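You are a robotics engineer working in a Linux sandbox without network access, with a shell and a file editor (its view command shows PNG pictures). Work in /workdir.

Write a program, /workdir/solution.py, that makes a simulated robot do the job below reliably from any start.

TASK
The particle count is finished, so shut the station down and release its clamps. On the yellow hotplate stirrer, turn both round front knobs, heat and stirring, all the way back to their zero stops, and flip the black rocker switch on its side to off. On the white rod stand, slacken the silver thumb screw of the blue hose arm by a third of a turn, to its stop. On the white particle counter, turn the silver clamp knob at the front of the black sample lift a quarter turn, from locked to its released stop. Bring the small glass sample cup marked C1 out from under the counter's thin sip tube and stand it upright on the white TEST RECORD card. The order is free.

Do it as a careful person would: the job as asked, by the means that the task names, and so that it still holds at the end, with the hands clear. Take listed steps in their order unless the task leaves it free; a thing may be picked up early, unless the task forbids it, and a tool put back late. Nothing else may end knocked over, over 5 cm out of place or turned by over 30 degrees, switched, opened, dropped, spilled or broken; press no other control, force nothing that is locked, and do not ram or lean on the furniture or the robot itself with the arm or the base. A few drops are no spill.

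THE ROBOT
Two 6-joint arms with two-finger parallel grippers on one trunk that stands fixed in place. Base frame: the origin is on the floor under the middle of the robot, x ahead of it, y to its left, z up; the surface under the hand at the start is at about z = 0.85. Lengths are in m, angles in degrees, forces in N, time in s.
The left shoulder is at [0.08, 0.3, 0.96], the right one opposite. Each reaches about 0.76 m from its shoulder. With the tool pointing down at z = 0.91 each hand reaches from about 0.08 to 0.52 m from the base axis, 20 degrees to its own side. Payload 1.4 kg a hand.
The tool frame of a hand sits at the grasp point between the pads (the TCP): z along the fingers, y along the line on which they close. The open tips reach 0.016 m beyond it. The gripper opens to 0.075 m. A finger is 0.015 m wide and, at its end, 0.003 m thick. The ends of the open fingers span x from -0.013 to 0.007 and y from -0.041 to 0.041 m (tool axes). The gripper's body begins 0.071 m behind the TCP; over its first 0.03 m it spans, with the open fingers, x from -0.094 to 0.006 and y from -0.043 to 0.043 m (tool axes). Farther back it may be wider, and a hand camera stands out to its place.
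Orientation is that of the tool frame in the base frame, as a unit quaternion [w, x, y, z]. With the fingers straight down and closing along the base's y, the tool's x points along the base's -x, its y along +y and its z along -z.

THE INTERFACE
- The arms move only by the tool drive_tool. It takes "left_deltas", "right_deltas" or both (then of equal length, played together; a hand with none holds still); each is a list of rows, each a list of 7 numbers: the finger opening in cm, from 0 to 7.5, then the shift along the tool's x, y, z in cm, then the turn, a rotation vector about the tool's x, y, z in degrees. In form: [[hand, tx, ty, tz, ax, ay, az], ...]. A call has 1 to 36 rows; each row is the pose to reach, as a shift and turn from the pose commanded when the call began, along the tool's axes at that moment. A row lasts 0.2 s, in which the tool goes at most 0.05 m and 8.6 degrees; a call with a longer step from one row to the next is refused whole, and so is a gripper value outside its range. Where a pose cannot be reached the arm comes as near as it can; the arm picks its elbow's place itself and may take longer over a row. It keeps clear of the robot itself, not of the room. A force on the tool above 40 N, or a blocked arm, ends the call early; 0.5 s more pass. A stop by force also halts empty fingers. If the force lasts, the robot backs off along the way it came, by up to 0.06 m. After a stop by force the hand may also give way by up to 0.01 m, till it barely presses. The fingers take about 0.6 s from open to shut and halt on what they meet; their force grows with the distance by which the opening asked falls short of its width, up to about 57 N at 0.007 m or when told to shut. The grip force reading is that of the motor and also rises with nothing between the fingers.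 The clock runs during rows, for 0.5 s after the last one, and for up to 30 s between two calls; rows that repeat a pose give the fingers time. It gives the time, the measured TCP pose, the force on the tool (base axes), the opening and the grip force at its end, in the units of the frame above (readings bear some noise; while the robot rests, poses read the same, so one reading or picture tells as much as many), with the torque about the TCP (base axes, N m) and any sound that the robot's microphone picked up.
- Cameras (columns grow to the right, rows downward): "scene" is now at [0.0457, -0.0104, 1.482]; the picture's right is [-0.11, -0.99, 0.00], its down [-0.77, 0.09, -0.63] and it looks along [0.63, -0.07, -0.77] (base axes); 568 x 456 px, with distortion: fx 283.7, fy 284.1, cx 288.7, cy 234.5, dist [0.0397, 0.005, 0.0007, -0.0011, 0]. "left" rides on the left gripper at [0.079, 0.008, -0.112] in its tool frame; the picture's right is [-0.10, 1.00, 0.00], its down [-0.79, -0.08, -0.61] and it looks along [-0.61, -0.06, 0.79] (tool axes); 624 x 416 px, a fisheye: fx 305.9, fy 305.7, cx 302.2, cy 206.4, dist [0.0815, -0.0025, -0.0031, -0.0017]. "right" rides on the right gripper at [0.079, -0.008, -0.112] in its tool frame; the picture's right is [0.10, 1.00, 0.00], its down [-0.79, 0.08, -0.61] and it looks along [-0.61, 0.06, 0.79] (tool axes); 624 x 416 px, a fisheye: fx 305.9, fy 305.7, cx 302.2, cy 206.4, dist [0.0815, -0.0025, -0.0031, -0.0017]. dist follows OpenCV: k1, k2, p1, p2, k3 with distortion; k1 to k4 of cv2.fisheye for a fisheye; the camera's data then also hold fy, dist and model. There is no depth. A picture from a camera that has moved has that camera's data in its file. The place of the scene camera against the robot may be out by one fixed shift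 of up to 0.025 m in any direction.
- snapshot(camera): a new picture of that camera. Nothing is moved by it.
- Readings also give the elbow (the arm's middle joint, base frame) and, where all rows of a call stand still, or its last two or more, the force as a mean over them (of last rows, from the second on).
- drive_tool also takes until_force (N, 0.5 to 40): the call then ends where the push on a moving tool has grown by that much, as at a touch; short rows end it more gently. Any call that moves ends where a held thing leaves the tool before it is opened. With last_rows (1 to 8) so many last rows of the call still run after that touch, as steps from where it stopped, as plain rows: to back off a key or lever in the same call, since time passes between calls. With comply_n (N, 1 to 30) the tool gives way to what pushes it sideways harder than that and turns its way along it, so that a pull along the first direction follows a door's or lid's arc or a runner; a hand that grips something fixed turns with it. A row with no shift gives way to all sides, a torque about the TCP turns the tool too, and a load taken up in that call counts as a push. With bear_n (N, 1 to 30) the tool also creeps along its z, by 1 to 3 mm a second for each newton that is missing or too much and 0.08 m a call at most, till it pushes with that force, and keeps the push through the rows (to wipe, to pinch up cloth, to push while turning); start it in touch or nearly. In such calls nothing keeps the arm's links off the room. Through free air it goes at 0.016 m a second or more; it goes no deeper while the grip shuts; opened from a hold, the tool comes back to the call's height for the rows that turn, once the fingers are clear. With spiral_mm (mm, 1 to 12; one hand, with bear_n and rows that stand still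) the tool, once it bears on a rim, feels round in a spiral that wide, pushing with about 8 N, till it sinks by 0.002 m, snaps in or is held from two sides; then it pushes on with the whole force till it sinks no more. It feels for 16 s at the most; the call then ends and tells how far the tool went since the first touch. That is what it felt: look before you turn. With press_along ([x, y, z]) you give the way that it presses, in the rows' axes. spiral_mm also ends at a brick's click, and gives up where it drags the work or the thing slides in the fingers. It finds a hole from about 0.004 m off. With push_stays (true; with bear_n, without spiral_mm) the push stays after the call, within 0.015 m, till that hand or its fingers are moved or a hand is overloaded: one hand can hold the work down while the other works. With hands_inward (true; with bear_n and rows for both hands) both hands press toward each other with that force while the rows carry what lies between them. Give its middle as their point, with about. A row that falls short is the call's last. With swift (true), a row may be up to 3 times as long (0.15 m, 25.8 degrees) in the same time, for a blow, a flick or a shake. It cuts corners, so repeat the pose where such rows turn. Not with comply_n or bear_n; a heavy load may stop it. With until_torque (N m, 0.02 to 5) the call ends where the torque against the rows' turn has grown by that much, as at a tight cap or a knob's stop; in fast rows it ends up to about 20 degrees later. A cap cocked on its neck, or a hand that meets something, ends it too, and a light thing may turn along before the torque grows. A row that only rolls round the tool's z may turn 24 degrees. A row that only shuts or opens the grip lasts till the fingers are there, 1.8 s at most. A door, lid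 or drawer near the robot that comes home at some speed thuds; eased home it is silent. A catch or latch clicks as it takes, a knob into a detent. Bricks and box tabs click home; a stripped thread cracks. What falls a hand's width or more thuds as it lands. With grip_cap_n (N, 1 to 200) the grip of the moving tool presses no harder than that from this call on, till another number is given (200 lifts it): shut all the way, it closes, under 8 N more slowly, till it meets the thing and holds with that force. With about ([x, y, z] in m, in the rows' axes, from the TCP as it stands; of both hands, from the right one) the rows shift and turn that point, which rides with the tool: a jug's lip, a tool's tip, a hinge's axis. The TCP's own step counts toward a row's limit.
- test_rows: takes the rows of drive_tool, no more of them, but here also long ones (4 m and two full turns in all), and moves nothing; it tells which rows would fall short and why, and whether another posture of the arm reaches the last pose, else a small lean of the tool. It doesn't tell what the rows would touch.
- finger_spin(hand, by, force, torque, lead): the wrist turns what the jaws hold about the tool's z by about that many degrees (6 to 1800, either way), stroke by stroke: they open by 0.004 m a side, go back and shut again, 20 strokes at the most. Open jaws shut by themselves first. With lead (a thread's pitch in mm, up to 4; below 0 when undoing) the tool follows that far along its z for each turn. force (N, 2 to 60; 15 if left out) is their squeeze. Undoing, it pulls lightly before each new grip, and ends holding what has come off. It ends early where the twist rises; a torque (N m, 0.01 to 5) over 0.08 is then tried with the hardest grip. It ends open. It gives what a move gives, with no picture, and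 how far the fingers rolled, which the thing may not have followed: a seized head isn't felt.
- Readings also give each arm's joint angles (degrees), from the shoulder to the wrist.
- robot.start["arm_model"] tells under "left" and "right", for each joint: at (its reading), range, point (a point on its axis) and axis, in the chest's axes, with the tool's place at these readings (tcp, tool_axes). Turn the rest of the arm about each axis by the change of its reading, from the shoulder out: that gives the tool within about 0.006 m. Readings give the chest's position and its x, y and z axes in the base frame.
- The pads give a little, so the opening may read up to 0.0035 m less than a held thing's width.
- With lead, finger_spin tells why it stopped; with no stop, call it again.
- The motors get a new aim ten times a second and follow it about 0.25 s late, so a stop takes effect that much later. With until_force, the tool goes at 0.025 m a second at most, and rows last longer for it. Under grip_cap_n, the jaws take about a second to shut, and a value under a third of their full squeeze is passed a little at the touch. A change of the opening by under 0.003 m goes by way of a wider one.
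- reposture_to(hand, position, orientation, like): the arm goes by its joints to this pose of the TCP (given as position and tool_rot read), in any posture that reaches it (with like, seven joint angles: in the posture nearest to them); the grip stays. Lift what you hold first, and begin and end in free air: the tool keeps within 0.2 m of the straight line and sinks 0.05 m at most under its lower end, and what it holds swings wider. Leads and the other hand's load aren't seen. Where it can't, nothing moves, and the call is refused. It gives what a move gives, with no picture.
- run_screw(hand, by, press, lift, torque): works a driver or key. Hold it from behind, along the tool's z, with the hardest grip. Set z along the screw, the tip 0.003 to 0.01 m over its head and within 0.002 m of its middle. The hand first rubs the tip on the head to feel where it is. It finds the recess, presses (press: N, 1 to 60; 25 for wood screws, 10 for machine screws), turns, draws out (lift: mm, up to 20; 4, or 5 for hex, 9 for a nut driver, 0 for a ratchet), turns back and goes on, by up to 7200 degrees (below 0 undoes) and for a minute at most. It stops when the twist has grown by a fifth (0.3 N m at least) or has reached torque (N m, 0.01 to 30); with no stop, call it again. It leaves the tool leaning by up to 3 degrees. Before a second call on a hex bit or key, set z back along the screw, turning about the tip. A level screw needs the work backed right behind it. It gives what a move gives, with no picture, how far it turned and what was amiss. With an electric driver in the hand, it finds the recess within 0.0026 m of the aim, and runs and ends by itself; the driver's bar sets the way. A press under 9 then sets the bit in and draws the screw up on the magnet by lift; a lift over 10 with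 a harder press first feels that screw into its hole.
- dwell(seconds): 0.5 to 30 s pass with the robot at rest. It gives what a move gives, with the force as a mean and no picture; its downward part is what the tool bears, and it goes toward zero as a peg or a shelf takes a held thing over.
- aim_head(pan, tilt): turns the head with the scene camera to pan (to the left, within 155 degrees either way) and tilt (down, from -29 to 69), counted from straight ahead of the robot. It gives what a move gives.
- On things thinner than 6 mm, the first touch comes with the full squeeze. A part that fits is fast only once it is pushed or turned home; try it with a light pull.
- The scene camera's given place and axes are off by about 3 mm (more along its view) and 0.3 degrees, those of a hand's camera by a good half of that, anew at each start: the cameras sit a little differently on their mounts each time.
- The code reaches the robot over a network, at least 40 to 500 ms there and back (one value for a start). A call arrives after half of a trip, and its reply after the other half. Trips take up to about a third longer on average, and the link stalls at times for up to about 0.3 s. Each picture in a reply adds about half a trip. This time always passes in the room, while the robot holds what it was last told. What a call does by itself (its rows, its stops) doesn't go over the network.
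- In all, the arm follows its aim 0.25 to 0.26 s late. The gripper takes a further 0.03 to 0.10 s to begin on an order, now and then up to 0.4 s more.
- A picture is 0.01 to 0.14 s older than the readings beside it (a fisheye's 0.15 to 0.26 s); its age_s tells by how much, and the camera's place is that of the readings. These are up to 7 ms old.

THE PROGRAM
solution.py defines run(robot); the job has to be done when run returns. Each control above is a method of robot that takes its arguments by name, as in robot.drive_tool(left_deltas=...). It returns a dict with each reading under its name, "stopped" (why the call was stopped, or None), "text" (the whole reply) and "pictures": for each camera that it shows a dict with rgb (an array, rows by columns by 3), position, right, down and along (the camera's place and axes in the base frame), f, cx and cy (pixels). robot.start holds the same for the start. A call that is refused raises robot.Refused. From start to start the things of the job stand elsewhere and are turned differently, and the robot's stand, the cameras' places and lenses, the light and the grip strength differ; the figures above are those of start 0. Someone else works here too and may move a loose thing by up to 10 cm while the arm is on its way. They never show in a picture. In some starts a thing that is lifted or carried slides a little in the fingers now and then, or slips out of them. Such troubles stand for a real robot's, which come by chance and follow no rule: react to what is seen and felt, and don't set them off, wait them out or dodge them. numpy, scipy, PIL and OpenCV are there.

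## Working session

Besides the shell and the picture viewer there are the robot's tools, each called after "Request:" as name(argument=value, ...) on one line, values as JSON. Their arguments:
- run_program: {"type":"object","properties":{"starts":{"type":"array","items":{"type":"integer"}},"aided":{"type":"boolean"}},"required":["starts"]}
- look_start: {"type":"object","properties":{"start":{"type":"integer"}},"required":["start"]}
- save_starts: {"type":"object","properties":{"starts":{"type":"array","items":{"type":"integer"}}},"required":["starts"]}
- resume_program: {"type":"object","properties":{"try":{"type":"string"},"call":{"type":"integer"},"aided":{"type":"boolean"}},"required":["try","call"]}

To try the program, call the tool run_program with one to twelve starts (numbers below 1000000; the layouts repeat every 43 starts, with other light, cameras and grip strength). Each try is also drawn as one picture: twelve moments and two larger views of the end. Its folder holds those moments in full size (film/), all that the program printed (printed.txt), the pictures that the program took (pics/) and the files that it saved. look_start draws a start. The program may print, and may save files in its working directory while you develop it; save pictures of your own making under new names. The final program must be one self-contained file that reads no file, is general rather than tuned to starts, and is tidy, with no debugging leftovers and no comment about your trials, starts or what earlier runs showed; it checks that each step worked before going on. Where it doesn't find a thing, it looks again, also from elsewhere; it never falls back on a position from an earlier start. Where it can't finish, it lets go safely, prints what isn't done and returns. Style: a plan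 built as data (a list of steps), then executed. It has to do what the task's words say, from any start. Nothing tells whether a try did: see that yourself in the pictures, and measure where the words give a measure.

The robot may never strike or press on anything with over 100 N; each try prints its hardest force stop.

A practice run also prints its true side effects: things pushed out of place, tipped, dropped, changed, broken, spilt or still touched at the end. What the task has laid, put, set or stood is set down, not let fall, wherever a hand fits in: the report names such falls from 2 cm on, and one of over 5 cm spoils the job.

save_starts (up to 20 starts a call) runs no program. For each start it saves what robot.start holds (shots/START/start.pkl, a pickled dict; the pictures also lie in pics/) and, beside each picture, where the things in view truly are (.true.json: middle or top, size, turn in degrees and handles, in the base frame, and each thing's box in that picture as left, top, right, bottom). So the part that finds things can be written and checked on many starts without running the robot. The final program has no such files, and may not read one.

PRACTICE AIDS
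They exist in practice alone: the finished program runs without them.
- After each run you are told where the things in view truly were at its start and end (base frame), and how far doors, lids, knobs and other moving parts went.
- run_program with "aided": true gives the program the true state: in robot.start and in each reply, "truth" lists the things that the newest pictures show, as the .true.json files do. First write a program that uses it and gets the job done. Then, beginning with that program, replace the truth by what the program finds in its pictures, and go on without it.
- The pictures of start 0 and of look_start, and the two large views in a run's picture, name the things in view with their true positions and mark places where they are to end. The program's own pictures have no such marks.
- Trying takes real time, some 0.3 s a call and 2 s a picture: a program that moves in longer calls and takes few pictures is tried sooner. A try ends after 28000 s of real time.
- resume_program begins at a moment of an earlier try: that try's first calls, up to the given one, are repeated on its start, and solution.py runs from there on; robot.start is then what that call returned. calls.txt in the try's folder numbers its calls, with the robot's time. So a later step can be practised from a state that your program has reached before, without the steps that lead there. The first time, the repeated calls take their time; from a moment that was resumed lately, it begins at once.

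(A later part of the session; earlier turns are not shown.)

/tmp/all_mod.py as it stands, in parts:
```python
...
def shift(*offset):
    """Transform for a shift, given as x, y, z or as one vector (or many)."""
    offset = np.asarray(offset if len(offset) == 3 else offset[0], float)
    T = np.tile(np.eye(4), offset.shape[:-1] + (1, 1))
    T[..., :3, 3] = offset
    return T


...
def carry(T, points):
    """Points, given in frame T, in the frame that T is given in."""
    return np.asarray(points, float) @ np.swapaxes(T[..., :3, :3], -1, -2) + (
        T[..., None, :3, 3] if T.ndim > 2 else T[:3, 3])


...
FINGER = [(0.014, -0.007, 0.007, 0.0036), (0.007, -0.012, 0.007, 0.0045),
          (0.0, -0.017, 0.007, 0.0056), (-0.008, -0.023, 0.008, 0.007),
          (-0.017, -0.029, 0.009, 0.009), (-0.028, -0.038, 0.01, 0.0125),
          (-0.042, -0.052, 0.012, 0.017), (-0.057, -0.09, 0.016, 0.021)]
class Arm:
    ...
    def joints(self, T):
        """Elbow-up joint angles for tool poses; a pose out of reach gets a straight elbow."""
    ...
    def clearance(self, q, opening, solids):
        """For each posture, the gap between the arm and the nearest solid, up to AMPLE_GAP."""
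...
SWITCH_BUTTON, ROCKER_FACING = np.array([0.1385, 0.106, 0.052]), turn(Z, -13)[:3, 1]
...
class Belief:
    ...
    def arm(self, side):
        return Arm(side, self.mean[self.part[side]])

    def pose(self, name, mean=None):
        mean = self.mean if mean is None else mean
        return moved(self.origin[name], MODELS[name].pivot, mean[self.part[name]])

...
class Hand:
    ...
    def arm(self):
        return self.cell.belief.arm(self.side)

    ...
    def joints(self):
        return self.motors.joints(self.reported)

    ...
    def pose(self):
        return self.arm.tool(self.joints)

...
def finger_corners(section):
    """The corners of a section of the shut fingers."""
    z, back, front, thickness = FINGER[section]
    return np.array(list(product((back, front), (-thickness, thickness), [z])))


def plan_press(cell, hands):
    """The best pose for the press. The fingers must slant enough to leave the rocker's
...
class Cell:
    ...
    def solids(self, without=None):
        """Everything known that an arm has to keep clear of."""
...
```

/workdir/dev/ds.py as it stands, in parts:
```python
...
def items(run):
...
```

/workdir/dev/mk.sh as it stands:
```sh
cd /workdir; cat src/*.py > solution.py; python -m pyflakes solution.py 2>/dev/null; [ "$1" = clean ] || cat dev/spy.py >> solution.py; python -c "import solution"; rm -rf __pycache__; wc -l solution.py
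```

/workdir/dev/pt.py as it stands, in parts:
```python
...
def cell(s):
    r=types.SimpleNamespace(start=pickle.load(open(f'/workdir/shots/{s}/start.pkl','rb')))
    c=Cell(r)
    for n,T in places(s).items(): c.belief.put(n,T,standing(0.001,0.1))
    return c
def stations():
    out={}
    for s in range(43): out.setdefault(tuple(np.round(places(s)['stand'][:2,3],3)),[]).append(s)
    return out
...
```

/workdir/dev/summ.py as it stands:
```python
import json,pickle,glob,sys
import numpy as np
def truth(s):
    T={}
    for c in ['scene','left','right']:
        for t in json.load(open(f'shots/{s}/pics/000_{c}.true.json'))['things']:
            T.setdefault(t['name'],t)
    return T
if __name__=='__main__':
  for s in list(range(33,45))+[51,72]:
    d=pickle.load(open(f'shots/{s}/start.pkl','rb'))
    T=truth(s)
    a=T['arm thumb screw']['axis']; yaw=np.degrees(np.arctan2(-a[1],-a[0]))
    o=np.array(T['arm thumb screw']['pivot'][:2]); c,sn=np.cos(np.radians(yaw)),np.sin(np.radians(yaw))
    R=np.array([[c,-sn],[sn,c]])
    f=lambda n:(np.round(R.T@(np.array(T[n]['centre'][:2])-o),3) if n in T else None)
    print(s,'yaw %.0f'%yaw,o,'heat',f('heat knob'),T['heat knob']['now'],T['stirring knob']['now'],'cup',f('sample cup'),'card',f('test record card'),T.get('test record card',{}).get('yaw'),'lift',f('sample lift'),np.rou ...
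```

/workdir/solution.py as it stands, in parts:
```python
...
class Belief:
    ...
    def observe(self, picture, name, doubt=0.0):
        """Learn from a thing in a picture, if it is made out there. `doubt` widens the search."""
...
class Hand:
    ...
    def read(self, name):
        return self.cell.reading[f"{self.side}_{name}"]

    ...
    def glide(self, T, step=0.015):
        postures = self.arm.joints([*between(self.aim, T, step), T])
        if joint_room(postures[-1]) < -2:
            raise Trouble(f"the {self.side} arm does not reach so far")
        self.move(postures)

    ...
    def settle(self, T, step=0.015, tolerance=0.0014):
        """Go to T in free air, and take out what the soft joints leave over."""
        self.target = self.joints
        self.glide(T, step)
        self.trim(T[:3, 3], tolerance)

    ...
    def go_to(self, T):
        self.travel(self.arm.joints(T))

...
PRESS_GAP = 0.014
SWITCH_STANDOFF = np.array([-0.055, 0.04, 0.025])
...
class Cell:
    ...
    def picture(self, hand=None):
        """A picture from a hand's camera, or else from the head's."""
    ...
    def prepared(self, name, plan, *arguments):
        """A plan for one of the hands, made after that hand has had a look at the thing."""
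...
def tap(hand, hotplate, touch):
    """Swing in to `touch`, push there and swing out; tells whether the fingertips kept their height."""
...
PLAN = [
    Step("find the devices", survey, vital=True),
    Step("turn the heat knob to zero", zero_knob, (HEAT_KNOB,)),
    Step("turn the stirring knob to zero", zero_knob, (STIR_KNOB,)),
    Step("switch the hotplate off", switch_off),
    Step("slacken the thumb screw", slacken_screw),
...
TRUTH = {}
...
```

```bash
cd /workdir && cat > dev/p6.py <<'E'
from pt import *
for k,v in sorted(stations().items()):
    c=cell(v[0]); p=plan_press(c,c.hands); T=p.touch
    tip,flank=((carry(T,finger_corners(s))@ROCKER_FACING).min() for s in (0,3))
    slant=np.degrees(np.arcsin((flank-tip)/(FINGER[0][0]-FINGER[3][0])/1.25))
    q=[p.hand.arm.joints(c.pose('hotplate')@shift(dx,0,0)@T) for dx in (0,-0.02)]
    print(np.array(k),v,p.hand.side,'slant %.1f'%slant,T[:3,2],T[:3,0],'q',np.round(q[0]),'el poke %.0f'%q[1][2], 'gap',p.hand.arm.clearance(np.array(q),0,[s for s in c.solids() if s.name!='housing']))
E
cd dev && python p6.py
```

```text
Traceback (most recent call last):
  File "/workdir/dev/p6.py", line 2, in <module>
    for k,v in sorted(stations().items()):
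                      ~~~~~~~~^^
  File "/workdir/dev/pt.py", line 21, in stations
    for s in range(43): out.setdefault(tuple(np.round(places(s)['stand'][:2,3],3)),[]).append(s)
                                                      ~~~~~~^^^
  File "/workdir/dev/pt.py", line 9, in places
    T=truth(s); a=T['arm thumb screw']['axis']; yaw=np.degrees(np.arctan2(-a[1],-a[0])); St=on_bench(*T['arm thumb screw']['pivot'][:2],yaw)
  File "/workdir/dev/summ.py", line 6, in truth
    for t in json.load(open(f'shots/{s}/pics/000_{c}.true.json'))['things']:
                       ~~~~^^^^^^^^^^^^^^^^^^^^^^^^^^^^^^^^^^^^^
FileNotFoundError: [Errno 2] No such file or directory: 'shots/0/pics/000_scene.true.json'
```

```bash
cd /workdir && python dev/p6.py
```

```text
[ 0.503 -0.727] [1] right slant -1.7 [ 0.943 -0.253 -0.216] [-0.219 -0.961  0.17 ] q [ -7.  79.  37.  -7.  49. -85.] el poke 51 gap [0.012 0.012]
[ 0.62  -0.208] [2] left slant 13.7 [ 0.742 -0.52  -0.423] [-0.505 -0.849  0.157] q [-13.  44.  96. -23.  17. -92.] el poke 102 gap [0.013 0.013]
[ 0.62  -0.008] [11] left slant 13.7 [ 0.742 -0.52  -0.423] [-0.505 -0.849  0.157] q [ 11.  43.  95. -15.  39. -78.] el poke 101 gap [0.013 0.013]
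[0.62  0.092] [4] left slant 13.7 [ 0.742 -0.52  -0.423] [-0.505 -0.849  0.157] q [ 23.  49.  82.  -2.  48. -69.] el poke 89 gap [0.013 0.013]
[ 0.67  -0.358] [8] left slant 11.8 [ 0.764 -0.487 -0.423] [-0.467 -0.87   0.157] q [-27.  65.  54.  -4.   2. -99.] el poke 64 gap [0.013 0.013]
[ 0.67  -0.058] [7, 15, 17, 23, 26, 32, 38] left slant 13.7 [ 0.742 -0.52  -0.423] [-0.505 -0.849  0.157] q [  5.  51.  80. -11.  33. -82.] el poke 88 gap [0.013 0.013]
[ 0.67  -0.008] [0, 30] left slant 13.7 [ 0.742 -0.52  -0.423] [-0.505 -0.849  0.157] q [ 10.  53.  77.  -7.  38. -79.] el poke 85 gap [0.013 0.013]
[0.67  0.142] [24] left slant 11.8 [ 0.764 -0.487 -0.423] [-0.467 -0.87   0.157] q [ 25.  64.  54.  12.  48. -69.] el poke 64 gap [0.013 0.013]
[0.67  0.242] [29] left slant 8.4 [ 0.866 -0.451 -0.216] [-0.421 -0.891  0.17 ] q [ 34.  76.  42.  -5.  57. -80.] el poke 55 gap [0.013 0.013]
[ 0.72  -0.108] [27] left slant 13.7 [ 0.742 -0.52  -0.423] [-0.505 -0.849  0.157] q [ -1.  63.  58.  -2.  28. -85.] el poke 68 gap [0.013 0.013]
[ 0.72  -0.058] [3] left slant 13.7 [ 0.742 -0.52  -0.423] [-0.505 -0.849  0.157] q [  4.  64.  56.   1.  33. -83.] el poke 67 gap [0.013 0.013]
[ 0.72  -0.008] [9, 16, 18, 31, 39, 41, 42] left slant 11.8 [ 0.764 -0.487 -0.423] [-0.467 -0.87   0.157] q [  9.  64.  56.   1.  35. -81.] el poke 67 gap [0.013 0.013]
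[0.72  0.042] [13] left slant 12.1 [ 0.793 -0.505 -0.342] [-0.479 -0.862  0.163] q [ 14.  67.  54.  -4.  41. -82.] el poke 65 gap [0.013 0.013]
[0.72  0.092] [19, 35] left slant 10.4 [ 0.837 -0.483 -0.259] [-0.453 -0.875  0.168] q [ 19.  70.  54. -12.  44. -85.] el poke 65 gap [0.013 0.013]
[ 0.77  -0.158] [34, 37] left slant 8.4 [ 0.866 -0.451 -0.216] [-0.421 -0.891  0.17 ] q [ -7.  76.  44. -17.  18. -96.] el poke 58 gap [0.013 0.013]
[ 0.77  -0.058] [14, 22, 33, 40] left slant 8.4 [ 0.866 -0.451 -0.216] [-0.421 -0.891  0.17 ] q [  3.  75.  47. -18.  27. -93.] el poke 60 gap [0.013 0.013]
[ 0.77  -0.008] [10, 21, 25] left slant 8.4 [ 0.866 -0.451 -0.216] [-0.421 -0.891  0.17 ] q [  8.  77.  43. -15.  32. -92.] el poke 57 gap [0.013 0.013]
[0.77  0.042] [5, 6, 12, 20, 28, 36] left slant 6.4 [ 0.885 -0.413 -0.216] [-0.382 -0.908  0.17 ] q [ 12.  78.  40. -13.  34. -92.] el poke 55 gap [0.013 0.013]
```

```bash
cd /workdir && cat > dev/x7.py <<'E'

# ---- experiment: push on the rocker's front end
PLAN[:] = [PLAN[0], PLAN[3]]
def press_switch(cell, taps):
    press = cell.prepared("hotplate", plan_press)
    hand = press.hand

    def place(offset):
        return cell.pose("hotplate") @ shift(offset) @ press.touch

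    hand.grip = 0.0
    hand.go_to(place(SWITCH_STANDOFF))
    cell.belief.observe(cell.picture(hand), "hotplate")
    try:
        hand.settle(place(0.4 * SWITCH_STANDOFF + PRESS_GAP * Y), tolerance=0.004)
        for along in taps:
            if not tap(hand, cell.pose("hotplate"), place(along * X)):
                tap(hand, cell.pose("hotplate"), place(along * X))
        hand.glide(place(-0.034 * X + PRESS_GAP * Y))
        hand.settle(place(-0.031 * X))
        R = cell.pose("hotplate")[:3, :3]
        for along in np.arange(-0.028, -0.0119, 0.002):
            hand.glide(place(along * X))
            print('POKE %.3f' % along, np.round(1000 * hand.lag @ R, 1), np.round(np.array(hand.read('wrist_force')) @ R, 1), TRUTH.get('stirrer power switch', {}).get('now'), TRUTH.get('hotplate stirrer', {}).get('centre'))
            if (hand.lag @ R)[0] < -0.003: break
        hand.glide(place(-0.034 * X))
        print('POKE back', TRUTH.get('stirrer power switch', {}).get('now'))
    finally:
        hand.glide(place(SWITCH_STANDOFF))
E
sh dev/mk.sh && cat dev/x7.py >> solution.py
```

```text
1921 solution.py
```

Request:
run_program(starts=[2151,431,388], aided=true)

```text
start 2151: the program ran to its end; ended at 123 s after 81 calls; force stops 0; side effects: none; picture: runs/038_start2151/film.png
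truly, at the start (base frame, m): heat knob middle [0.558, -0.499, 0.901], turned to 120.0 degrees (shut 0.0, open 270.0); stirring knob middle [0.501, -0.561, 0.901], turned to 135.0 degrees (shut 0.0, open 270.0); stirrer power switch middle [0.697, -0.54, 0.902], turned to 13.0 degrees (shut -13.0, open 13.0); arm thumb screw middle [0.493, -0.717, 1.152], turned to 0.0 degrees (shut 0.0, open 120.0); lift clamp knob middle [0.141, -0.91, 0.902], turned to 0.0 degrees (shut 0.0, open 90.0); sample cup middle [0.209, -0.864, 0.892], turned -146.0 degrees; test record card middle [0.216, -0.66, 0.851], turned -62.0 degrees; sample lift middle [0.199, -0.909, 0.884], slid to -0.0 (shut 0.0, open 0.035); tube stand middle [0.535, -0.815, 1.21], turned -135.0 degrees; control key middle [0.015, -0.993, 0.873], slid to -0.0 (shut 0.0, open 0.003); shift key middle [0.024, -1.012, 0.874], slid to -0.0 (shut 0.0, open 0.003); caps lock key middle [0.042, -1.02, 0.876], slid to -0.0 (shut 0.0, open 0.003); tab key middle [0.059, -1.03, 0.878], slid to -0.0 (shut 0.0, open 0.003); function key middle [0.002, -1.01, 0.873], slid to -0.0 (shut 0.0, open 0.003); grave key middle [0.076, -1.038, 0.88], slid to -0.0 (shut 0.0, open 0.003); one key middle [0.065, -1.053, 0.88], slid to -0.0 (shut 0.0, open 0.003)
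truly, at the end (base frame, m): heat knob middle [0.558, -0.499, 0.901], turned to 120.0 degrees (shut 0.0, open 270.0); stirring knob middle [0.501, -0.561, 0.901], turned to 135.0 degrees (shut 0.0, open 270.0); stirrer power switch middle [0.698, -0.541, 0.902], turned to -10.1 degrees (shut -13.0, open 13.0); arm thumb screw middle [0.493, -0.717, 1.152], turned to 0.0 degrees (shut 0.0, open 120.0); lift clamp knob middle [0.141, -0.91, 0.902], turned to 0.0 degrees (shut 0.0, open 90.0); sample cup middle [0.209, -0.864, 0.892], turned -146.0 degrees; test record card middle [0.216, -0.66, 0.851], turned -62.0 degrees; big beaker middle [0.666, -0.643, 1.03], turned -83.0 degrees; hotplate stirrer middle [0.64, -0.632, 0.9], turned -132.0 degrees; blue hose arm middle [0.538, -0.715, 1.165], turned to 0.0 degrees (shut 0.0, open 110.0); boss sleeve middle [0.498, -0.75, 1.155], slid to -0.0 (shut -0.25, open 0.3); tube stand middle [0.535, -0.815, 1.21], turned -135.0 degrees; carboy cap middle [0.583, -0.428, 0.657], turned -135.0 degrees; carboy cap middle [0.75, -0.622, 0.657], turned -51.0 degrees
truly, parts that move: heat knob turns from 0 (shut) to 270 (open) degrees: 120 at the start, 120 to 120 on the way, 120 at the end; stirring knob turns from 0 (shut) to 270 (open) degrees: 135 at the start, 135 to 135 on the way, 135 at the end; stirrer power switch turns from -13 (shut) to 13 (open) degrees: 13 at the start, -10.4 to 13 on the way, -10.1 at the end; arm thumb screw turns from 0 (shut) to 120 (open) degrees: 0 at the start, 0 to 0 on the way, 0 at the end; lift clamp knob turns from 0 (shut) to 90 (open) degrees: 0 at the start, 0 to 0 on the way, 0 at the end; sample lift slides from 0 (shut) to 35 (open) mm: -0 at the start, -0 to -0 on the way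, -0 at the end; control key slides from 0 (shut) to 3 (open) mm: -0 at the start, -0 to -0 on the way, -0 at the end; shift key slides from 0 (shut) to 3 (open) mm: -0 at the start, -0 to -0 on the way, -0 at the end

start 431: the program ran to its end; ended at 141 s after 87 calls; force stops 0; side effects: none; picture: runs/038_start431/film.png
truly, at the start (base frame, m): heat knob middle [0.558, -0.499, 0.901], turned to 120.0 degrees (shut 0.0, open 270.0); stirring knob middle [0.501, -0.561, 0.901], turned to 135.0 degrees (shut 0.0, open 270.0); stirrer power switch middle [0.697, -0.54, 0.902], turned to 13.0 degrees (shut -13.0, open 13.0); arm thumb screw middle [0.493, -0.717, 1.152], turned to 0.0 degrees (shut 0.0, open 120.0); lift clamp knob middle [0.141, -0.91, 0.902], turned to 0.0 degrees (shut 0.0, open 90.0); sample cup middle [0.209, -0.864, 0.892], turned -146.0 degrees; test record card middle [0.216, -0.66, 0.851], turned -62.0 degrees; sample lift middle [0.199, -0.909, 0.884], slid to -0.0 (shut 0.0, open 0.035); tube stand middle [0.535, -0.815, 1.21], turned -135.0 degrees; control key middle [0.015, -0.993, 0.873], slid to -0.0 (shut 0.0, open 0.003); shift key middle [0.024, -1.012, 0.874], slid to -0.0 (shut 0.0, open 0.003); caps lock key middle [0.042, -1.02, 0.876], slid to -0.0 (shut 0.0, open 0.003); tab key middle [0.059, -1.03, 0.878], slid to -0.0 (shut 0.0, open 0.003); tote lid middle [0.332, -0.863, 0.539], turned -135.0 degrees
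truly, at the end (base frame, m): heat knob middle [0.558, -0.499, 0.901], turned to 120.0 degrees (shut 0.0, open 270.0); stirring knob middle [0.501, -0.561, 0.901], turned to 135.0 degrees (shut 0.0, open 270.0); stirrer power switch middle [0.698, -0.541, 0.902], turned to -10.3 degrees (shut -13.0, open 13.0); arm thumb screw middle [0.493, -0.717, 1.152], turned to 0.0 degrees (shut 0.0, open 120.0); lift clamp knob middle [0.141, -0.91, 0.902], turned to 0.0 degrees (shut 0.0, open 90.0); sample cup middle [0.209, -0.864, 0.892], turned -146.0 degrees; test record card middle [0.216, -0.66, 0.851], turned -62.0 degrees; big beaker middle [0.666, -0.643, 1.03], turned -83.0 degrees; hotplate stirrer middle [0.64, -0.631, 0.9], turned -132.0 degrees; blue hose arm middle [0.538, -0.715, 1.165], turned to 0.0 degrees (shut 0.0, open 110.0); boss sleeve middle [0.498, -0.75, 1.155], slid to -0.0 (shut -0.25, open 0.3); tube stand middle [0.535, -0.815, 1.21], turned -135.0 degrees; carboy cap middle [0.583, -0.428, 0.657], turned -135.0 degrees; carboy cap middle [0.75, -0.622, 0.657], turned -51.0 degrees
truly, parts that move: heat knob turns from 0 (shut) to 270 (open) degrees: 120 at the start, 120 to 120 on the way, 120 at the end; stirring knob turns from 0 (shut) to 270 (open) degrees: 135 at the start, 135 to 135 on the way, 135 at the end; stirrer power switch turns from -13 (shut) to 13 (open) degrees: 13 at the start, -10.9 to 13 on the way, -10.3 at the end; arm thumb screw turns from 0 (shut) to 120 (open) degrees: 0 at the start, 0 to 0 on the way, 0 at the end; lift clamp knob turns from 0 (shut) to 90 (open) degrees: 0 at the start, 0 to 0 on the way, 0 at the end; sample lift slides from 0 (shut) to 35 (open) mm: -0 at the start, -0 to -0 on the way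, -0 at the end; control key slides from 0 (shut) to 3 (open) mm: -0 at the start, -0 to -0 on the way, -0 at the end; shift key slides from 0 (shut) to 3 (open) mm: -0 at the start, -0 to -0 on the way, -0 at the end

start 388: the program ran to its end; ended at 965 s after 668 calls; force stops 1, the hardest at 40 N; side effects: none; picture: runs/038_start388/film.png
truly, at the start (base frame, m): heat knob middle [0.558, -0.499, 0.901], turned to 120.0 degrees (shut 0.0, open 270.0); stirring knob middle [0.501, -0.561, 0.901], turned to 135.0 degrees (shut 0.0, open 270.0); arm thumb screw middle [0.493, -0.717, 1.152], turned to 0.0 degrees (shut 0.0, open 120.0); lift clamp knob middle [0.141, -0.91, 0.902], turned to 0.0 degrees (shut 0.0, open 90.0); sample cup middle [0.209, -0.864, 0.892], turned -146.0 degrees; test record card middle [0.216, -0.66, 0.851], turned -62.0 degrees; sample lift middle [0.199, -0.909, 0.884], slid to -0.0 (shut 0.0, open 0.035); tube stand middle [0.535, -0.815, 1.21], turned -135.0 degrees; shift key middle [0.024, -1.012, 0.874], slid to -0.0 (shut 0.0, open 0.003); caps lock key middle [0.042, -1.02, 0.876], slid to -0.0 (shut 0.0, open 0.003); tote lid middle [0.332, -0.863, 0.539], turned -135.0 degrees
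truly, at the end (base frame, m): heat knob middle [0.558, -0.5, 0.901], turned to 120.0 degrees (shut 0.0, open 270.0); stirring knob middle [0.501, -0.562, 0.901], turned to 135.0 degrees (shut 0.0, open 270.0); stirrer power switch middle [0.698, -0.541, 0.902], turned to 8.1 degrees (shut -13.0, open 13.0); arm thumb screw middle [0.493, -0.717, 1.152], turned to 0.0 degrees (shut 0.0, open 120.0); lift clamp knob middle [0.141, -0.91, 0.902], turned to 0.0 degrees (shut 0.0, open 90.0); sample cup middle [0.209, -0.864, 0.892], turned -146.0 degrees; test record card middle [0.216, -0.66, 0.851], turned -62.0 degrees; hotplate stirrer middle [0.64, -0.632, 0.9], turned -133.0 degrees; big beaker middle [0.666, -0.644, 1.03], turned -83.0 degrees; carboy cap middle [0.583, -0.428, 0.657], turned -135.0 degrees; carboy cap middle [0.75, -0.622, 0.657], turned -51.0 degrees; carboy cap middle [0.834, -0.297, 0.657], turned -132.0 degrees; tube stand middle [0.535, -0.815, 1.21], turned -135.0 degrees; blue hose arm middle [0.538, -0.715, 1.165], turned to 0.0 degrees (shut 0.0, open 110.0); hotplate stirrer cord middle [0.724, -0.882, 0.858]
truly, parts that move: heat knob turns from 0 (shut) to 270 (open) degrees: 120 at the start, 120 to 120 on the way, 120 at the end; stirring knob turns from 0 (shut) to 270 (open) degrees: 135 at the start, 135 to 135 on the way, 135 at the end; arm thumb screw turns from 0 (shut) to 120 (open) degrees: 0 at the start, 0 to 0 on the way, 0 at the end; lift clamp knob turns from 0 (shut) to 90 (open) degrees: 0 at the start, 0 to 0 on the way, 0 at the end; sample lift slides from 0 (shut) to 35 (open) mm: -0 at the start, -0 to -0 on the way, -0 at the end; shift key slides from 0 (shut) to 3 (open) mm: -0 at the start, -0 to -0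 on the way, -0 at the end; caps lock key slides from 0 (shut) to 3 (open) mm: -0 at the start, -0 to -0 on the way, -0 at the end; blue hose arm turns from 0 (shut) to 110 (open) degrees: 0 at the start, 0 to 0 on the way, 0 at the end
```

```bash
cd /workdir && for d in runs/038_*; do echo $d; grep -h "POKE\|RES tap\|TROUBLE\|STOPPED\|displays" $d/printed.txt | cut -c1-150; done
```

```text
runs/038_start2151
 24   RES tap False(13.0) 0.1s
 34   RES tap True(13.0) 0.1s
 40   RES tap True(13.0) 0.0s
 48   RES tap False(13.0) 0.1s
 54   RES tap True(-9.7) 0.0s
 60   RES tap True(-10.1) 0.0s
POKE -0.028 [-0.8 -0.9  0.3] [-7.7 -3.5  2.3] -10.1 [0.64, -0.632, 0.9]
POKE -0.026 [-0.5 -1.7 -1.3] [0.3 0.4 0.4] -10.1 [0.64, -0.632, 0.9]
POKE -0.024 [-0.6 -2.1 -1.5] [-6.5 -4.3  1. ] -10.1 [0.64, -0.632, 0.9]
POKE -0.022 [ 0.3 -1.7 -0. ] [-10.6  -7.1   2.6] -10.1 [0.64, -0.632, 0.9]
POKE -0.020 [ 0.5 -1.3  0.1] [-6.6 -4.6  0.6] -10.1 [0.64, -0.632, 0.9]
POKE -0.018 [ 0.7 -1.3  0. ] [-6.7 -5.2  1.8] -10.1 [0.64, -0.632, 0.9]
POKE -0.016 [ 0.7 -1.3 -0.8] [-6.5 -4.1  1.8] -10.1 [0.64, -0.632, 0.9]
POKE -0.014 [-0.1 -2.   0.2] [-6.7 -4.1  2.4] -10.1 [0.64, -0.632, 0.9]
POKE -0.012 [-0.1 -2.  -0.1] [-8.7 -4.2  1.4] -10.1 [0.64, -0.632, 0.9]
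POKE back -10.1
 79   RES displays_lit False 0.0s
runs/038_start388
 20   RES tap False(13.0) 0.0s
 26   RES tap True(13.0) 0.0s
 32   RES tap True(13.0) 0.0s
 38   RES tap True(11.6) 0.0s
 46   RES tap False(5.0) 0.1s
 55   RES tap False(5.0) 0.0s
POKE -0.028 [1.1 0.  4.1] [-0.9  1.4 -0.4] 5.0 [0.64, -0.631, 0.9]
POKE -0.026 [ 1.  -0.7  4.1] [-6.7 -4.1  0.8] 5.0 [0.64, -0.631, 0.9]
POKE -0.024 [ 0.4 -0.3  4. ] [-6.6 -3.4  1.6] 5.0 [0.64, -0.631, 0.9]
POKE -0.022 [ 0.6 -0.1  4.1] [-5.5 -4.2  1.2] 5.0 [0.64, -0.631, 0.9]
POKE -0.020 [ 0.3 -0.3  4.1] [-7.1 -4.6  1.2] 5.0 [0.64, -0.631, 0.9]
POKE -0.018 [0.2 0.7 4.7] [-6.1 -3.7  1.3] 5.0 [0.64, -0.631, 0.9]
POKE -0.016 [0.2 0.4 3.6] [-7.5 -3.6  2. ] 5.0 [0.64, -0.631, 0.9]
POKE -0.014 [0.3 0.4 3.6] [-6.3 -4.2  1.8] 5.0 [0.64, -0.631, 0.9]
POKE -0.012 [0.6 0.2 3.9] [-7.2 -4.   1.6] 5.0 [0.64, -0.631, 0.9]
POKE back 5.0
 74   RES displays_lit True 0.0s
 88   RES tap False(5.0) 0.0s
 95   RES tap True(3.0) 0.0s
101   RES tap True(2.8) 0.0s
107   RES tap False(4.4) 0.0s
STOPPED 110 stopped in row 2 (right hand): the force on the tool passed its limit at 40 N (the readings are from after the stop); the commanded pose i
110   TROUBLE the right arm stopped: stopped in row 2 (right hand): the force on the tool passed its limit at 40 N (the readings are from after the st
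125   RES tap False(4.4) 0.0s
134   RES tap True(13.0) 0.0s
140   RES tap True(12.9) 0.0s
149   RES tap True(13.0) 0.0s
158   RES tap False(12.9) 0.1s
164   RES tap False(12.7) 0.0s
POKE -0.028 [ 0.8 -1.1  2.7] [ 5.8  4.7 -1.8] 12.7 [0.64, -0.631, 0.9]
POKE -0.026 [ 2.3 -4.3  2.9] [-4.2 -2.4  3.3] 12.7 [0.64, -0.631, 0.9]
POKE -0.024 [ 1.6 -3.6  1.8] [-6.  -4.3  2. ] 12.7 [0.64, -0.631, 0.9]
POKE -0.022 [ 2.3 -3.2  2.6] [-7.8 -4.6  1.9] 12.7 [0.64, -0.631, 0.9]
POKE -0.020 [ 1.6 -2.9  2.8] [-5.7 -4.4  2.6] 12.7 [0.64, -0.631, 0.9]
POKE -0.018 [ 1.4 -3.3  2.4] [-4.8 -3.3  0.6] 12.7 [0.64, -0.631, 0.9]
POKE -0.016 [ 0.8 -2.8  1.9] [-7.2 -3.6  1.4] 12.7 [0.64, -0.631, 0.9]
POKE -0.014 [ 0.6 -2.8  2. ] [-6.8 -4.6  1.5] 12.7 [0.64, -0.631, 0.9]
POKE -0.012 [ 1.1 -3.5  1.3] [-10.4  -7.8   1.7] 12.7 [0.64, -0.631, 0.9]
POKE back 12.7
186   RES displays_lit True 0.0s
200   RES tap False(12.9) 0.0s
207   RES tap False(12.2) 0.0s
217   RES tap False(10.3) 0.1s
223   RES tap False(-12.7) 0.0s
223   TROUBLE the right arm does not reach so far @ switch_off>press_switch>tap>settle>glide
237   RES tap False(13.0) 0.0s
244   RES tap True(13.0) 0.0s
250   RES tap True(13.0) 0.0s
260   RES tap True(11.9) 0.1s
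268   RES tap False(12.2) 0.0s
275   RES tap False(12.2) 0.0s
POKE -0.028 [ 0.6 -0.9  2.2] [3.1 1.7 0.1] 12.2 [0.64, -0.632, 0.9]
POKE -0.026 [ 2.6 -1.2  5.9] [-6.1 -2.4  1.6] 12.2 [0.64, -0.632, 0.9]
POKE -0.024 [ 2.4 -3.1  4.5] [-9.2 -7.3  1.5] 12.2 [0.64, -0.632, 0.9]
POKE -0.022 [ 2.3 -3.9  5. ] [-6.  -4.3  1.5] 12.2 [0.64, -0.632, 0.9]
POKE -0.020 [ 1.9 -3.9  5.3] [-7.1 -4.2  1.5] 12.2 [0.64, -0.632, 0.9]
POKE -0.018 [ 1.9 -4.   4.9] [-5.9 -3.4  1.9] 12.2 [0.64, -0.632, 0.9]
POKE -0.016 [ 1.9 -4.   4.5] [-6.4 -2.4  1.1] 12.2 [0.64, -0.632, 0.9]
POKE -0.014 [ 2.  -4.4  4.4] [-7.8 -4.4  1.3] 12.1 [0.64, -0.632, 0.9]
POKE -0.012 [ 0.5 -3.3  4.6] [-7.7 -3.7  1.9] 8.6 [0.64, -0.632, 0.9]
POKE back 8.5
298   RES displays_lit True 0.0s
313   RES tap False(0.1) 0.1s
321   RES tap False(12.8) 0.1s
328   RES tap False(12.6) 0.0s
335   RES tap False(12.3) 0.0s
335   TROUBLE the right arm does not reach so far @ switch_off>press_switch>tap>settle>glide
349   RES tap False(12.5) 0.0s
356   RES tap True(13.0) 0.0s
363   RES tap True(13.0) 0.0s
369   RES tap True(9.6) 0.0s
375   RES tap False(12.5) 0.0s
383   RES tap False(12.5) 0.0s
POKE -0.028 [ 0.7 -0.7 -0.3] [ 3.2  3.1 -3.1] 12.5 [0.64, -0.632, 0.9]
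POKE -0.026 [ 1.1 -0.9  2.3] [-9.9 -6.6  2.7] 12.5 [0.64, -0.632, 0.9]
POKE -0.024 [ 0.5 -1.5  2.3] [-7.3 -3.2  1.1] 12.5 [0.64, -0.632, 0.9]
POKE -0.022 [-0.3 -1.4  2.7] [-7.1 -5.3  1.4] 12.5 [0.64, -0.632, 0.9]
POKE -0.020 [ 0.2 -1.4  3.6] [-7.3 -4.9  1.2] 12.5 [0.64, -0.632, 0.9]
POKE -0.018 [ 0.2 -0.2  3. ] [-0.2  1.   0.1] 12.5 [0.64, -0.632, 0.9]
POKE -0.016 [-0.9 -0.7  2.4] [-6.2 -3.6  1.5] 12.5 [0.64, -0.632, 0.9]
POKE -0.014 [-0.8 -0.5  2.5] [-7.1 -3.6  1.7] 12.5 [0.64, -0.632, 0.9]
POKE -0.012 [-0.8 -0.5  2.8] [-7.  -5.3  1.5] 12.5 [0.64, -0.632, 0.9]
POKE back 12.5
405   RES displays_lit True 0.0s
417   RES tap False(12.5) 0.0s
425   RES tap False(12.5) 0.0s
431   RES tap True(7.6) 0.0s
431   TROUBLE the right arm does not reach so far @ switch_off>press_switch>tap>settle>glide
448   RES tap True(13.0) 0.1s
457   RES tap False(12.9) 0.1s
465   RES tap True(13.0) 0.1s
474   RES tap False(13.0) 0.0s
481   RES tap False(13.0) 0.0s
489   RES tap False(10.8) 0.0s
500   RES tap False(9.7) 0.1s
POKE -0.028 [0.7 1.2 4.4] [-4.3 -3.6  1.8] 9.7 [0.64, -0.632, 0.9]
POKE -0.026 [0.1 0.3 4.2] [-4.8 -4.4  1.3] 9.7 [0.64, -0.632, 0.9]
POKE -0.024 [ 0.3 -2.3  4.9] [-6.3 -3.7  1.5] 9.7 [0.64, -0.632, 0.9]
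POKE -0.022 [ 1.4 -2.2  4.6] [-13.6  -8.4   2.7] 9.7 [0.64, -0.632, 0.9]
POKE -0.020 [ 0.9 -2.3  5.6] [-5.9 -3.4  1.5] 9.7 [0.64, -0.632, 0.9]
POKE -0.018 [ 1.2 -2.1  4.5] [-7.  -5.   1.1] 9.7 [0.64, -0.632, 0.9]
POKE -0.016 [ 1.8 -2.5  4.9] [-6.6 -4.   1.7] 9.7 [0.64, -0.632, 0.9]
POKE -0.014 [ 1.9 -1.3  4.4] [-5.2 -2.4  1.4] 9.7 [0.64, -0.632, 0.9]
POKE -0.012 [ 1.4 -2.3  4. ] [-6.7 -3.7  1.5] 9.8 [0.64, -0.632, 0.9]
POKE back 11.0
524   RES displays_lit True 0.0s
538   RES tap False(11.0) 0.1s
545   RES tap True(10.1) 0.0s
552   RES tap False(10.1) 3.3s
558   RES tap False(5.0) 0.5s
558   TROUBLE the right arm does not reach so far @ switch_off>press_switch>tap>settle>glide
573   RES tap True(13.0) 0.9s
579   RES tap True(13.0) 0.1s
585   RES tap False(9.2) 0.1s
593   RES tap False(7.2) 0.1s
601   RES tap False(13.0) 0.1s
611   RES tap False(12.9) 0.1s
POKE -0.028 [ 1.  -0.8  1.6] [ 1.2  1.7 -1.1] 12.9 [0.64, -0.632, 0.9]
POKE -0.026 [ 2.2 -0.5  4.3] [-4.7 -4.1  2.8] 12.9 [0.64, -0.632, 0.9]
POKE -0.024 [ 2.3 -0.6  0.4] [-8.7 -6.2  2. ] 12.9 [0.64, -0.632, 0.9]
POKE -0.022 [ 2.2 -0.9  1.8] [-6.  -3.8  1. ] 12.9 [0.64, -0.632, 0.9]
POKE -0.020 [ 1.9 -0.9  2.7] [-6.9 -4.1  1.6] 12.9 [0.64, -0.632, 0.9]
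POKE -0.018 [ 1.  -0.3  2. ] [-5.5 -3.7  0.7] 12.9 [0.64, -0.632, 0.9]
POKE -0.016 [ 1.9 -2.3  3.4] [-7.6 -4.1  1. ] 12.9 [0.64, -0.632, 0.9]
POKE -0.014 [ 1.2 -1.7  3.2] [-6.7 -4.   1.3] 12.9 [0.64, -0.632, 0.9]
POKE -0.012 [ 1.2 -1.8  3.6] [-5.8 -2.2  1.6] 12.9 [0.64, -0.632, 0.9]
POKE back 12.9
634   RES displays_lit True 0.0s
650   RES tap True(11.9) 0.8s
656   RES tap False(10.0) 0.1s
665   RES tap False(8.1) 0.5s
665   TROUBLE the right arm does not reach so far @ switch_off>press_switch>tap>settle>glide
runs/038_start431
 23   RES tap True(13.0) 0.1s
 34   RES tap True(12.9) 0.1s
 42   RES tap False(13.0) 0.1s
 48   RES tap True(3.3) 0.0s
 58   RES tap False(-9.8) 0.1s
 67   RES tap False(-9.8) 0.0s
POKE -0.028 [0.9 0.8 5.8] [-4.7 -3.   2. ] -9.8 [0.64, -0.631, 0.9]
POKE -0.026 [ 0.3 -0.2  3. ] [-6.7 -4.9  2. ] -9.8 [0.64, -0.631, 0.9]
POKE -0.024 [0.8 0.3 3.5] [-8.  -6.2  2.4] -9.8 [0.64, -0.631, 0.9]
POKE -0.022 [0.5 0.5 2.6] [-12.3  -8.6   2.9] -9.8 [0.64, -0.631, 0.9]
POKE -0.020 [0.8 0.4 2.9] [-6.7 -3.3  1.3] -9.8 [0.64, -0.631, 0.9]
POKE -0.018 [0.3 0.4 2.9] [-6.9 -4.8  1.3] -9.8 [0.64, -0.631, 0.9]
POKE -0.016 [0.7 0.5 3.6] [-6.7 -3.9  2. ] -9.8 [0.64, -0.631, 0.9]
POKE -0.014 [ 0.8 -0.5  2.9] [-9.3 -5.9  2. ] -9.8 [0.64, -0.631, 0.9]
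POKE -0.012 [0.5 0.1 3. ] [-7.7 -4.2  1.8] -10.3 [0.64, -0.631, 0.9]
POKE back -10.3
 85   RES displays_lit False 0.0s
```

```bash
cd /workdir && cp dev/clean_036.py solution.py && cat dev/v.py && cat dev/t11.py && sed -n 1,140p src/d1_fit.py
```

```text
import sys,os,time,types,json,pickle,glob
sys.path.insert(0,'/workdir/dev')
src=''.join(open('/workdir/src/'+f).read() for f in sorted(os.listdir('/workdir/src')) if f[0] in 'abcd' and f.endswith('.py'))
open('/tmp/vis_mod.py','w').write(src); sys.path.insert(0,'/tmp')
from vis_mod import *
from ds import items
np.set_printoptions(precision=4,suppress=True,linewidth=190)
class H:
    def __init__(s,r,side):
        w,x,y,z=r[side+'_tool_rot']; s.pose=shift(r[side+'_position'])@turn(Rotation.from_quat([x,y,z,w]).as_rotvec(degrees=True)); s.opening=r[side+'_opening']; s.side=side
def data(f):
    p=json.load(open(f[:-4]+'.json')); p['rgb']=cv2.imread(f)[...,::-1].copy(); return p
def pic(it):
    h=H(it['e']['reading'],it['camera']) if it['camera']!='scene' else None
    P=Picture(it['camera'],data(it['file']))
    if h: P.ride_on(h.pose,Arm(h.side).joints(h.pose),h.opening)
    P.hand=h; P.file=it['file']; return P
def find(run,name):
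    return [it for it in items('runs/'+run) if name in it['file']][0]
def draw(P,edges,pose,k=2,box=None,label='',gamma=0.8,mask=True,size=None):
    px,left,off,st,w=P.match(edges,pose,2.0) if edges is not None else (np.zeros((0,2)),)*5
    if box is None: box=(0,0,*P.size)
    elif isinstance(box,(int,float)):
        c=P.project(carry(pose,[P.pivot]))[0]; box=(int(c[0]-box),int(c[1]-box),int(c[0]+box),int(c[1]+box))
    u0,v0,u1,v1=box
    if size: k=size/(u1-u0)
    M=np.array([[k,0,-k*u0+(k-1)/2],[0,k,-k*v0+(k-1)/2]],float)
    im=(255*(P.rgb[...,::-1]/255.)**gamma).astype(np.uint8)
    if mask:
        b=cv2.morphologyEx(P.free,cv2.MORPH_GRADIENT,np.ones((2,2),np.uint8))>0; im[b]=(255,0,255)
    im=cv2.warpAffine(im,M,(int(round((u1-u0)*k)),int(round((v1-v0)*k))),flags=cv2.INTER_CUBIC)
    for p,o,s,ww in zip(px,off,st,w):
        if ww>0:
            good=s*np.exp(-.5*o*o)>0.4
            cv2.circle(im,tuple(int(a) for a in np.round((M[:,:2]@p+M[:,2])*4)),5 if k>1.2 else 3,(0,200,0) if good else (0,0,255),-1,cv2.LINE_AA,2)
    cv2.putText(im,label,(3,12),0,0.42,(255,255,255),3); cv2.putText(im,label,(3,12),0,0.42,(200,0,0),1)
    return im
def tile(ims,cols,out='view/a.png'):
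    h=max(i.shape[0] for i in ims);w=max(i.shape[1] for i in ims); rows=(len(ims)+cols-1)//cols
    M=np.zeros((rows*h,cols*w,3),np.uint8)
    for k,i in enumerate(ims): M[k//cols*h:k//cols*h+i.shape[0],k%cols*w:k%cols*w+i.shape[1]]=i
    cv2.imwrite(out,M)
def plan(P,T,xs,ys,px=0.00025,g=0.01,gamma=0.7):
    "orthographic picture of the plane z=0 of T: x to the right, y up"
    x,y=np.meshgrid(np.arange(xs[0],xs[1],px),np.arange(ys[1],ys[0],-px))
    uv=P.project(carry(T,np.stack([x,y,0*x],-1))).astype(np.float32)
    im=cv2.remap((255*(P.rgb[...,::-1]/255.)**gamma).astype(np.uint8),uv[...,0],uv[...,1],cv2.INTER_CUBIC)
    if g:
        for gx in np.arange(np.ceil(xs[0]/g),xs[1]/g)*g:
            i=int(round((gx-xs[0])/px)); cv2.putText(im,'%d'%round(gx*1000),(i-9,10),0,0.33,(0,0,255),1)
            for gy in np.arange(np.ceil(ys[0]/g),ys[1]/g)*g:
                j=int(round((ys[1]-gy)/px)); cv2.drawMarker(im,(i,j),(255,0,0),cv2.MARKER_CROSS,4,1)
        for gy in np.arange(np.ceil(ys[0]/g),ys[1]/g)*g:
            j=int(round((ys[1]-gy)/px)); cv2.putText(im,'%d'%round(gy*1000),(0,j+4),0,0.33,(0,0,255),1)
    return im
from lp import *
S=shots('runs/031_start1001'); ims=[]
for n,i in ((83,0),(83,1),(86,0),(92,0),(126,0),(133,0)):
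    ims.append(show(S[n],i,half=170,size=420))
tile(ims,3)
# ---------------------------------------------------------------- fitting edge models to pictures

LIGHT, WARMTH = 0, 1
DIRECTIONS = 16
EDGE = np.dtype([("point", float, 3), ("along", float, 3), ("facing", float, (2, 3)),
                 ("radius", float), ("channel", int), ("sign", int), ("weight", float)])


def edge(corners, channel=LIGHT, sign=0, facing=(), radius=0.0, step=0.005, weight=1.0,
         frame=np.eye(4)):
    """Samples along a line of corners.

    `sign` tells whether the channel is higher (1) or lower (-1) on its left, or either (0).
    It shows only from the side of each `facing` direction. With a radius, it is the
    right-hand outline of a rod along that line.
    """
    corners = carry(frame, corners)
    lengths = np.r_[0, np.cumsum(np.linalg.norm(np.diff(corners, axis=0), axis=1))]
    count = max(round(lengths[-1] / step), 1)
    marks = (np.arange(count) + 0.5) * lengths[-1] / count
    samples = np.zeros(count, EDGE)
    samples["point"] = np.transpose([np.interp(marks, lengths, axis) for axis in corners.T])
    samples["along"] = unit(np.diff(corners, axis=0))[np.searchsorted(lengths, marks) - 1]
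    samples["facing"][:, :len(facing)] = unit(np.reshape(facing, (-1, 3))) @ frame[:3, :3].T
    for name, value in dict(radius=radius, channel=channel, sign=sign, weight=weight).items():
        samples[name] = value
    return samples


def rod(corners, radius, *arguments, **options):
    """Both outlines of a rod, or of a thin line; their left is the inside."""
    return np.r_[edge(corners, *arguments, radius=radius, **options),
                 edge(corners[::-1], *arguments, radius=radius, **options)]


def ring(radius, z=0.0, start=0.0, end=360.0):
    """Corners of an anticlockwise arc about the z axis; the radius may vary along it."""
    angles = np.radians(np.linspace(start, end, 121))
    return np.c_[radius * np.cos(angles), radius * np.sin(angles), np.full(121, z)]


def rectangle(xs, ys, z=0.0):
    return [(xs[i], ys[j], z) for i, j in ((0, 0), (1, 0), (1, 1), (0, 1), (0, 0))]


class Picture:
    """A camera picture with its lens and its edges; `free` marks where no arm is in the way.

    `frame` is the camera's pose: first as reported, later as it is believed to be.
    """

    def __init__(self, camera, data):
        axes = Rotation.from_matrix(np.c_[data["right"], data["down"], data["along"]])
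        self.camera = camera
        self.frame = self.reported = shift(data["position"]) @ turn(axes.as_rotvec(degrees=True))
        self.focal = float(data["f"]), float(data["fy"])
        self.centre = float(data["cx"]), float(data["cy"])
        self.fisheye = data["model"] == "fisheye"
        self.lens = [float(k) for k in data["dist"][:4 if self.fisheye else 2]]
        self.slack = 4 if self.fisheye else 2
        self.rgb = np.asarray(data["rgb"], np.float32)
        self.size = np.array(self.rgb.shape[1::-1])
        total = self.rgb.sum(-1)
        self.channels = [np.sqrt(total / 3 + 20),
                         4 * (self.rgb[..., 0] - self.rgb[..., 2]) / (total + 60)]
        self.slopes = np.array([
            [cv2.Sobel(cv2.GaussianBlur(channel, (0, 0), 0.7), -1, *order, scale=1 / 8)
             for order in ((1, 0), (0, 1))] for channel in self.channels])
        self.free = np.pad(np.ones(self.size[::-1] - 6, np.uint8), 3)
        self.joints = self.mount = None

    def ride_on(self, tool, joints, opening):
        """Note the hand that carries the camera, and hide its fingers."""
        self.joints, self.mount = joints, inverse(tool) @ self.frame
        parts = [[(x, sign * (opening / 2 + y), z) for z, back, front, thickness in FINGER
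                  for x in (back, front) for y in (0, thickness)]
                 + [(0.016, sign * (opening / 2 + 0.025), -0.068)] for sign in (-1, 1)]
        parts.append(list(product((0.01, -0.01), (-0.048, 0, 0.048), (-0.066, -0.11))))
        for part in parts:
            outline = cv2.convexHull(self.project(carry(tool, part)).astype(np.int32))
            cv2.fillConvexPoly(self.free, outline, 0)
        self.free = cv2.erode(self.free, np.ones((9, 9), np.uint8))

    def hide_balls(self, centres, radii):
        depths = carry(inverse(self.frame), centres)[:, 2]
        for pixel, depth, radius in zip(self.project(centres), depths, radii):
            if depth > 0.1:
                cv2.circle(self.free, tuple(map(int, pixel)), int(self.focal[0] * radius / depth), 0, -1)

    def through_lens(self, points):
        """Pixels of points given in the camera's frame."""
        x, y, z = np.moveaxis(points, -1, 0)
        out = np.sqrt(x * x + y * y) + 1e-9
        ideal = np.arctan2(out, z) if self.fisheye else out / np.maximum(z, 0.01)
        squared, bend = np.minimum(ideal, 1.6) ** 2, 0
        for k in self.lens[::-1]:
            bend = (bend + k) * squared
        scale = ideal * (1 + bend) / out
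        return np.stack([x * scale * self.focal[0] + self.centre[0],
                         y * scale * self.focal[1] + self.centre[1]], -1)

    def project(self, points):
        return self.through_lens(carry(inverse(self.frame), points))

    def at_height(self, pixels, z):
        """The points at height z that lie behind these pixels of the head camera."""
        flat = (np.asarray(pixels, float) - self.centre) / self.focal
        straight = flat
        for _ in range(5):
            squared = (straight ** 2).sum(-1, keepdims=True)
            straight = flat / (1 + squared * (self.lens[0] + squared * self.lens[1]))
        rays = np.c_[straight, np.ones(len(straight))] @ self.frame[:3, :3].T
        return self.frame[:3, 3] + rays * (z - self.frame[2, 3]) / rays[:, 2:]

    def cells(self, pixels):
        """Flat indices of the nearest pixels; those outside the picture land on its border."""
        u, v = (np.clip(pixels[..., k] + 0.5, 0, int(self.size[k]) - 1).astype(np.int32) for k in (0, 1))
        return v * self.size[0] + u

    def shows(self, pixels):
        return self.free.ravel()[self.cells(pixels)] > 0

    def sample(self, image, pixels):
        return map_coordinates(image, [pixels[..., 1], pixels[..., 0]], order=1, mode="nearest")

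    def trace(self, edges, poses):
        """For each pose: the edge points in the camera's frame, their left in the picture,
        and whether they face the camera."""
        T = inverse(self.frame) @ poses
        sight = edges["point"] - inverse(T)[..., None, :3, 3]
        distance = np.linalg.norm(sight, axis=-1, keepdims=True)
        right = np.cross(sight, edges["along"])
        off_axis = np.linalg.norm(right, axis=-1, keepdims=True)
        radius = edges["radius"][:, None]
        radius = np.hypot(radius, (radius > 0) * distance * 0.8 / self.focal[0])
        points = edges["point"] + right * radius / np.sqrt(
            np.maximum(off_axis ** 2 - radius ** 2, 1e-6))
        ahead = carry(T, points + 0.001 * edges["along"])
        points = carry(T, points)
        left = unit(self.through_lens(ahead) - self.through_lens(points))[..., ::-1] * [1, -1]
```

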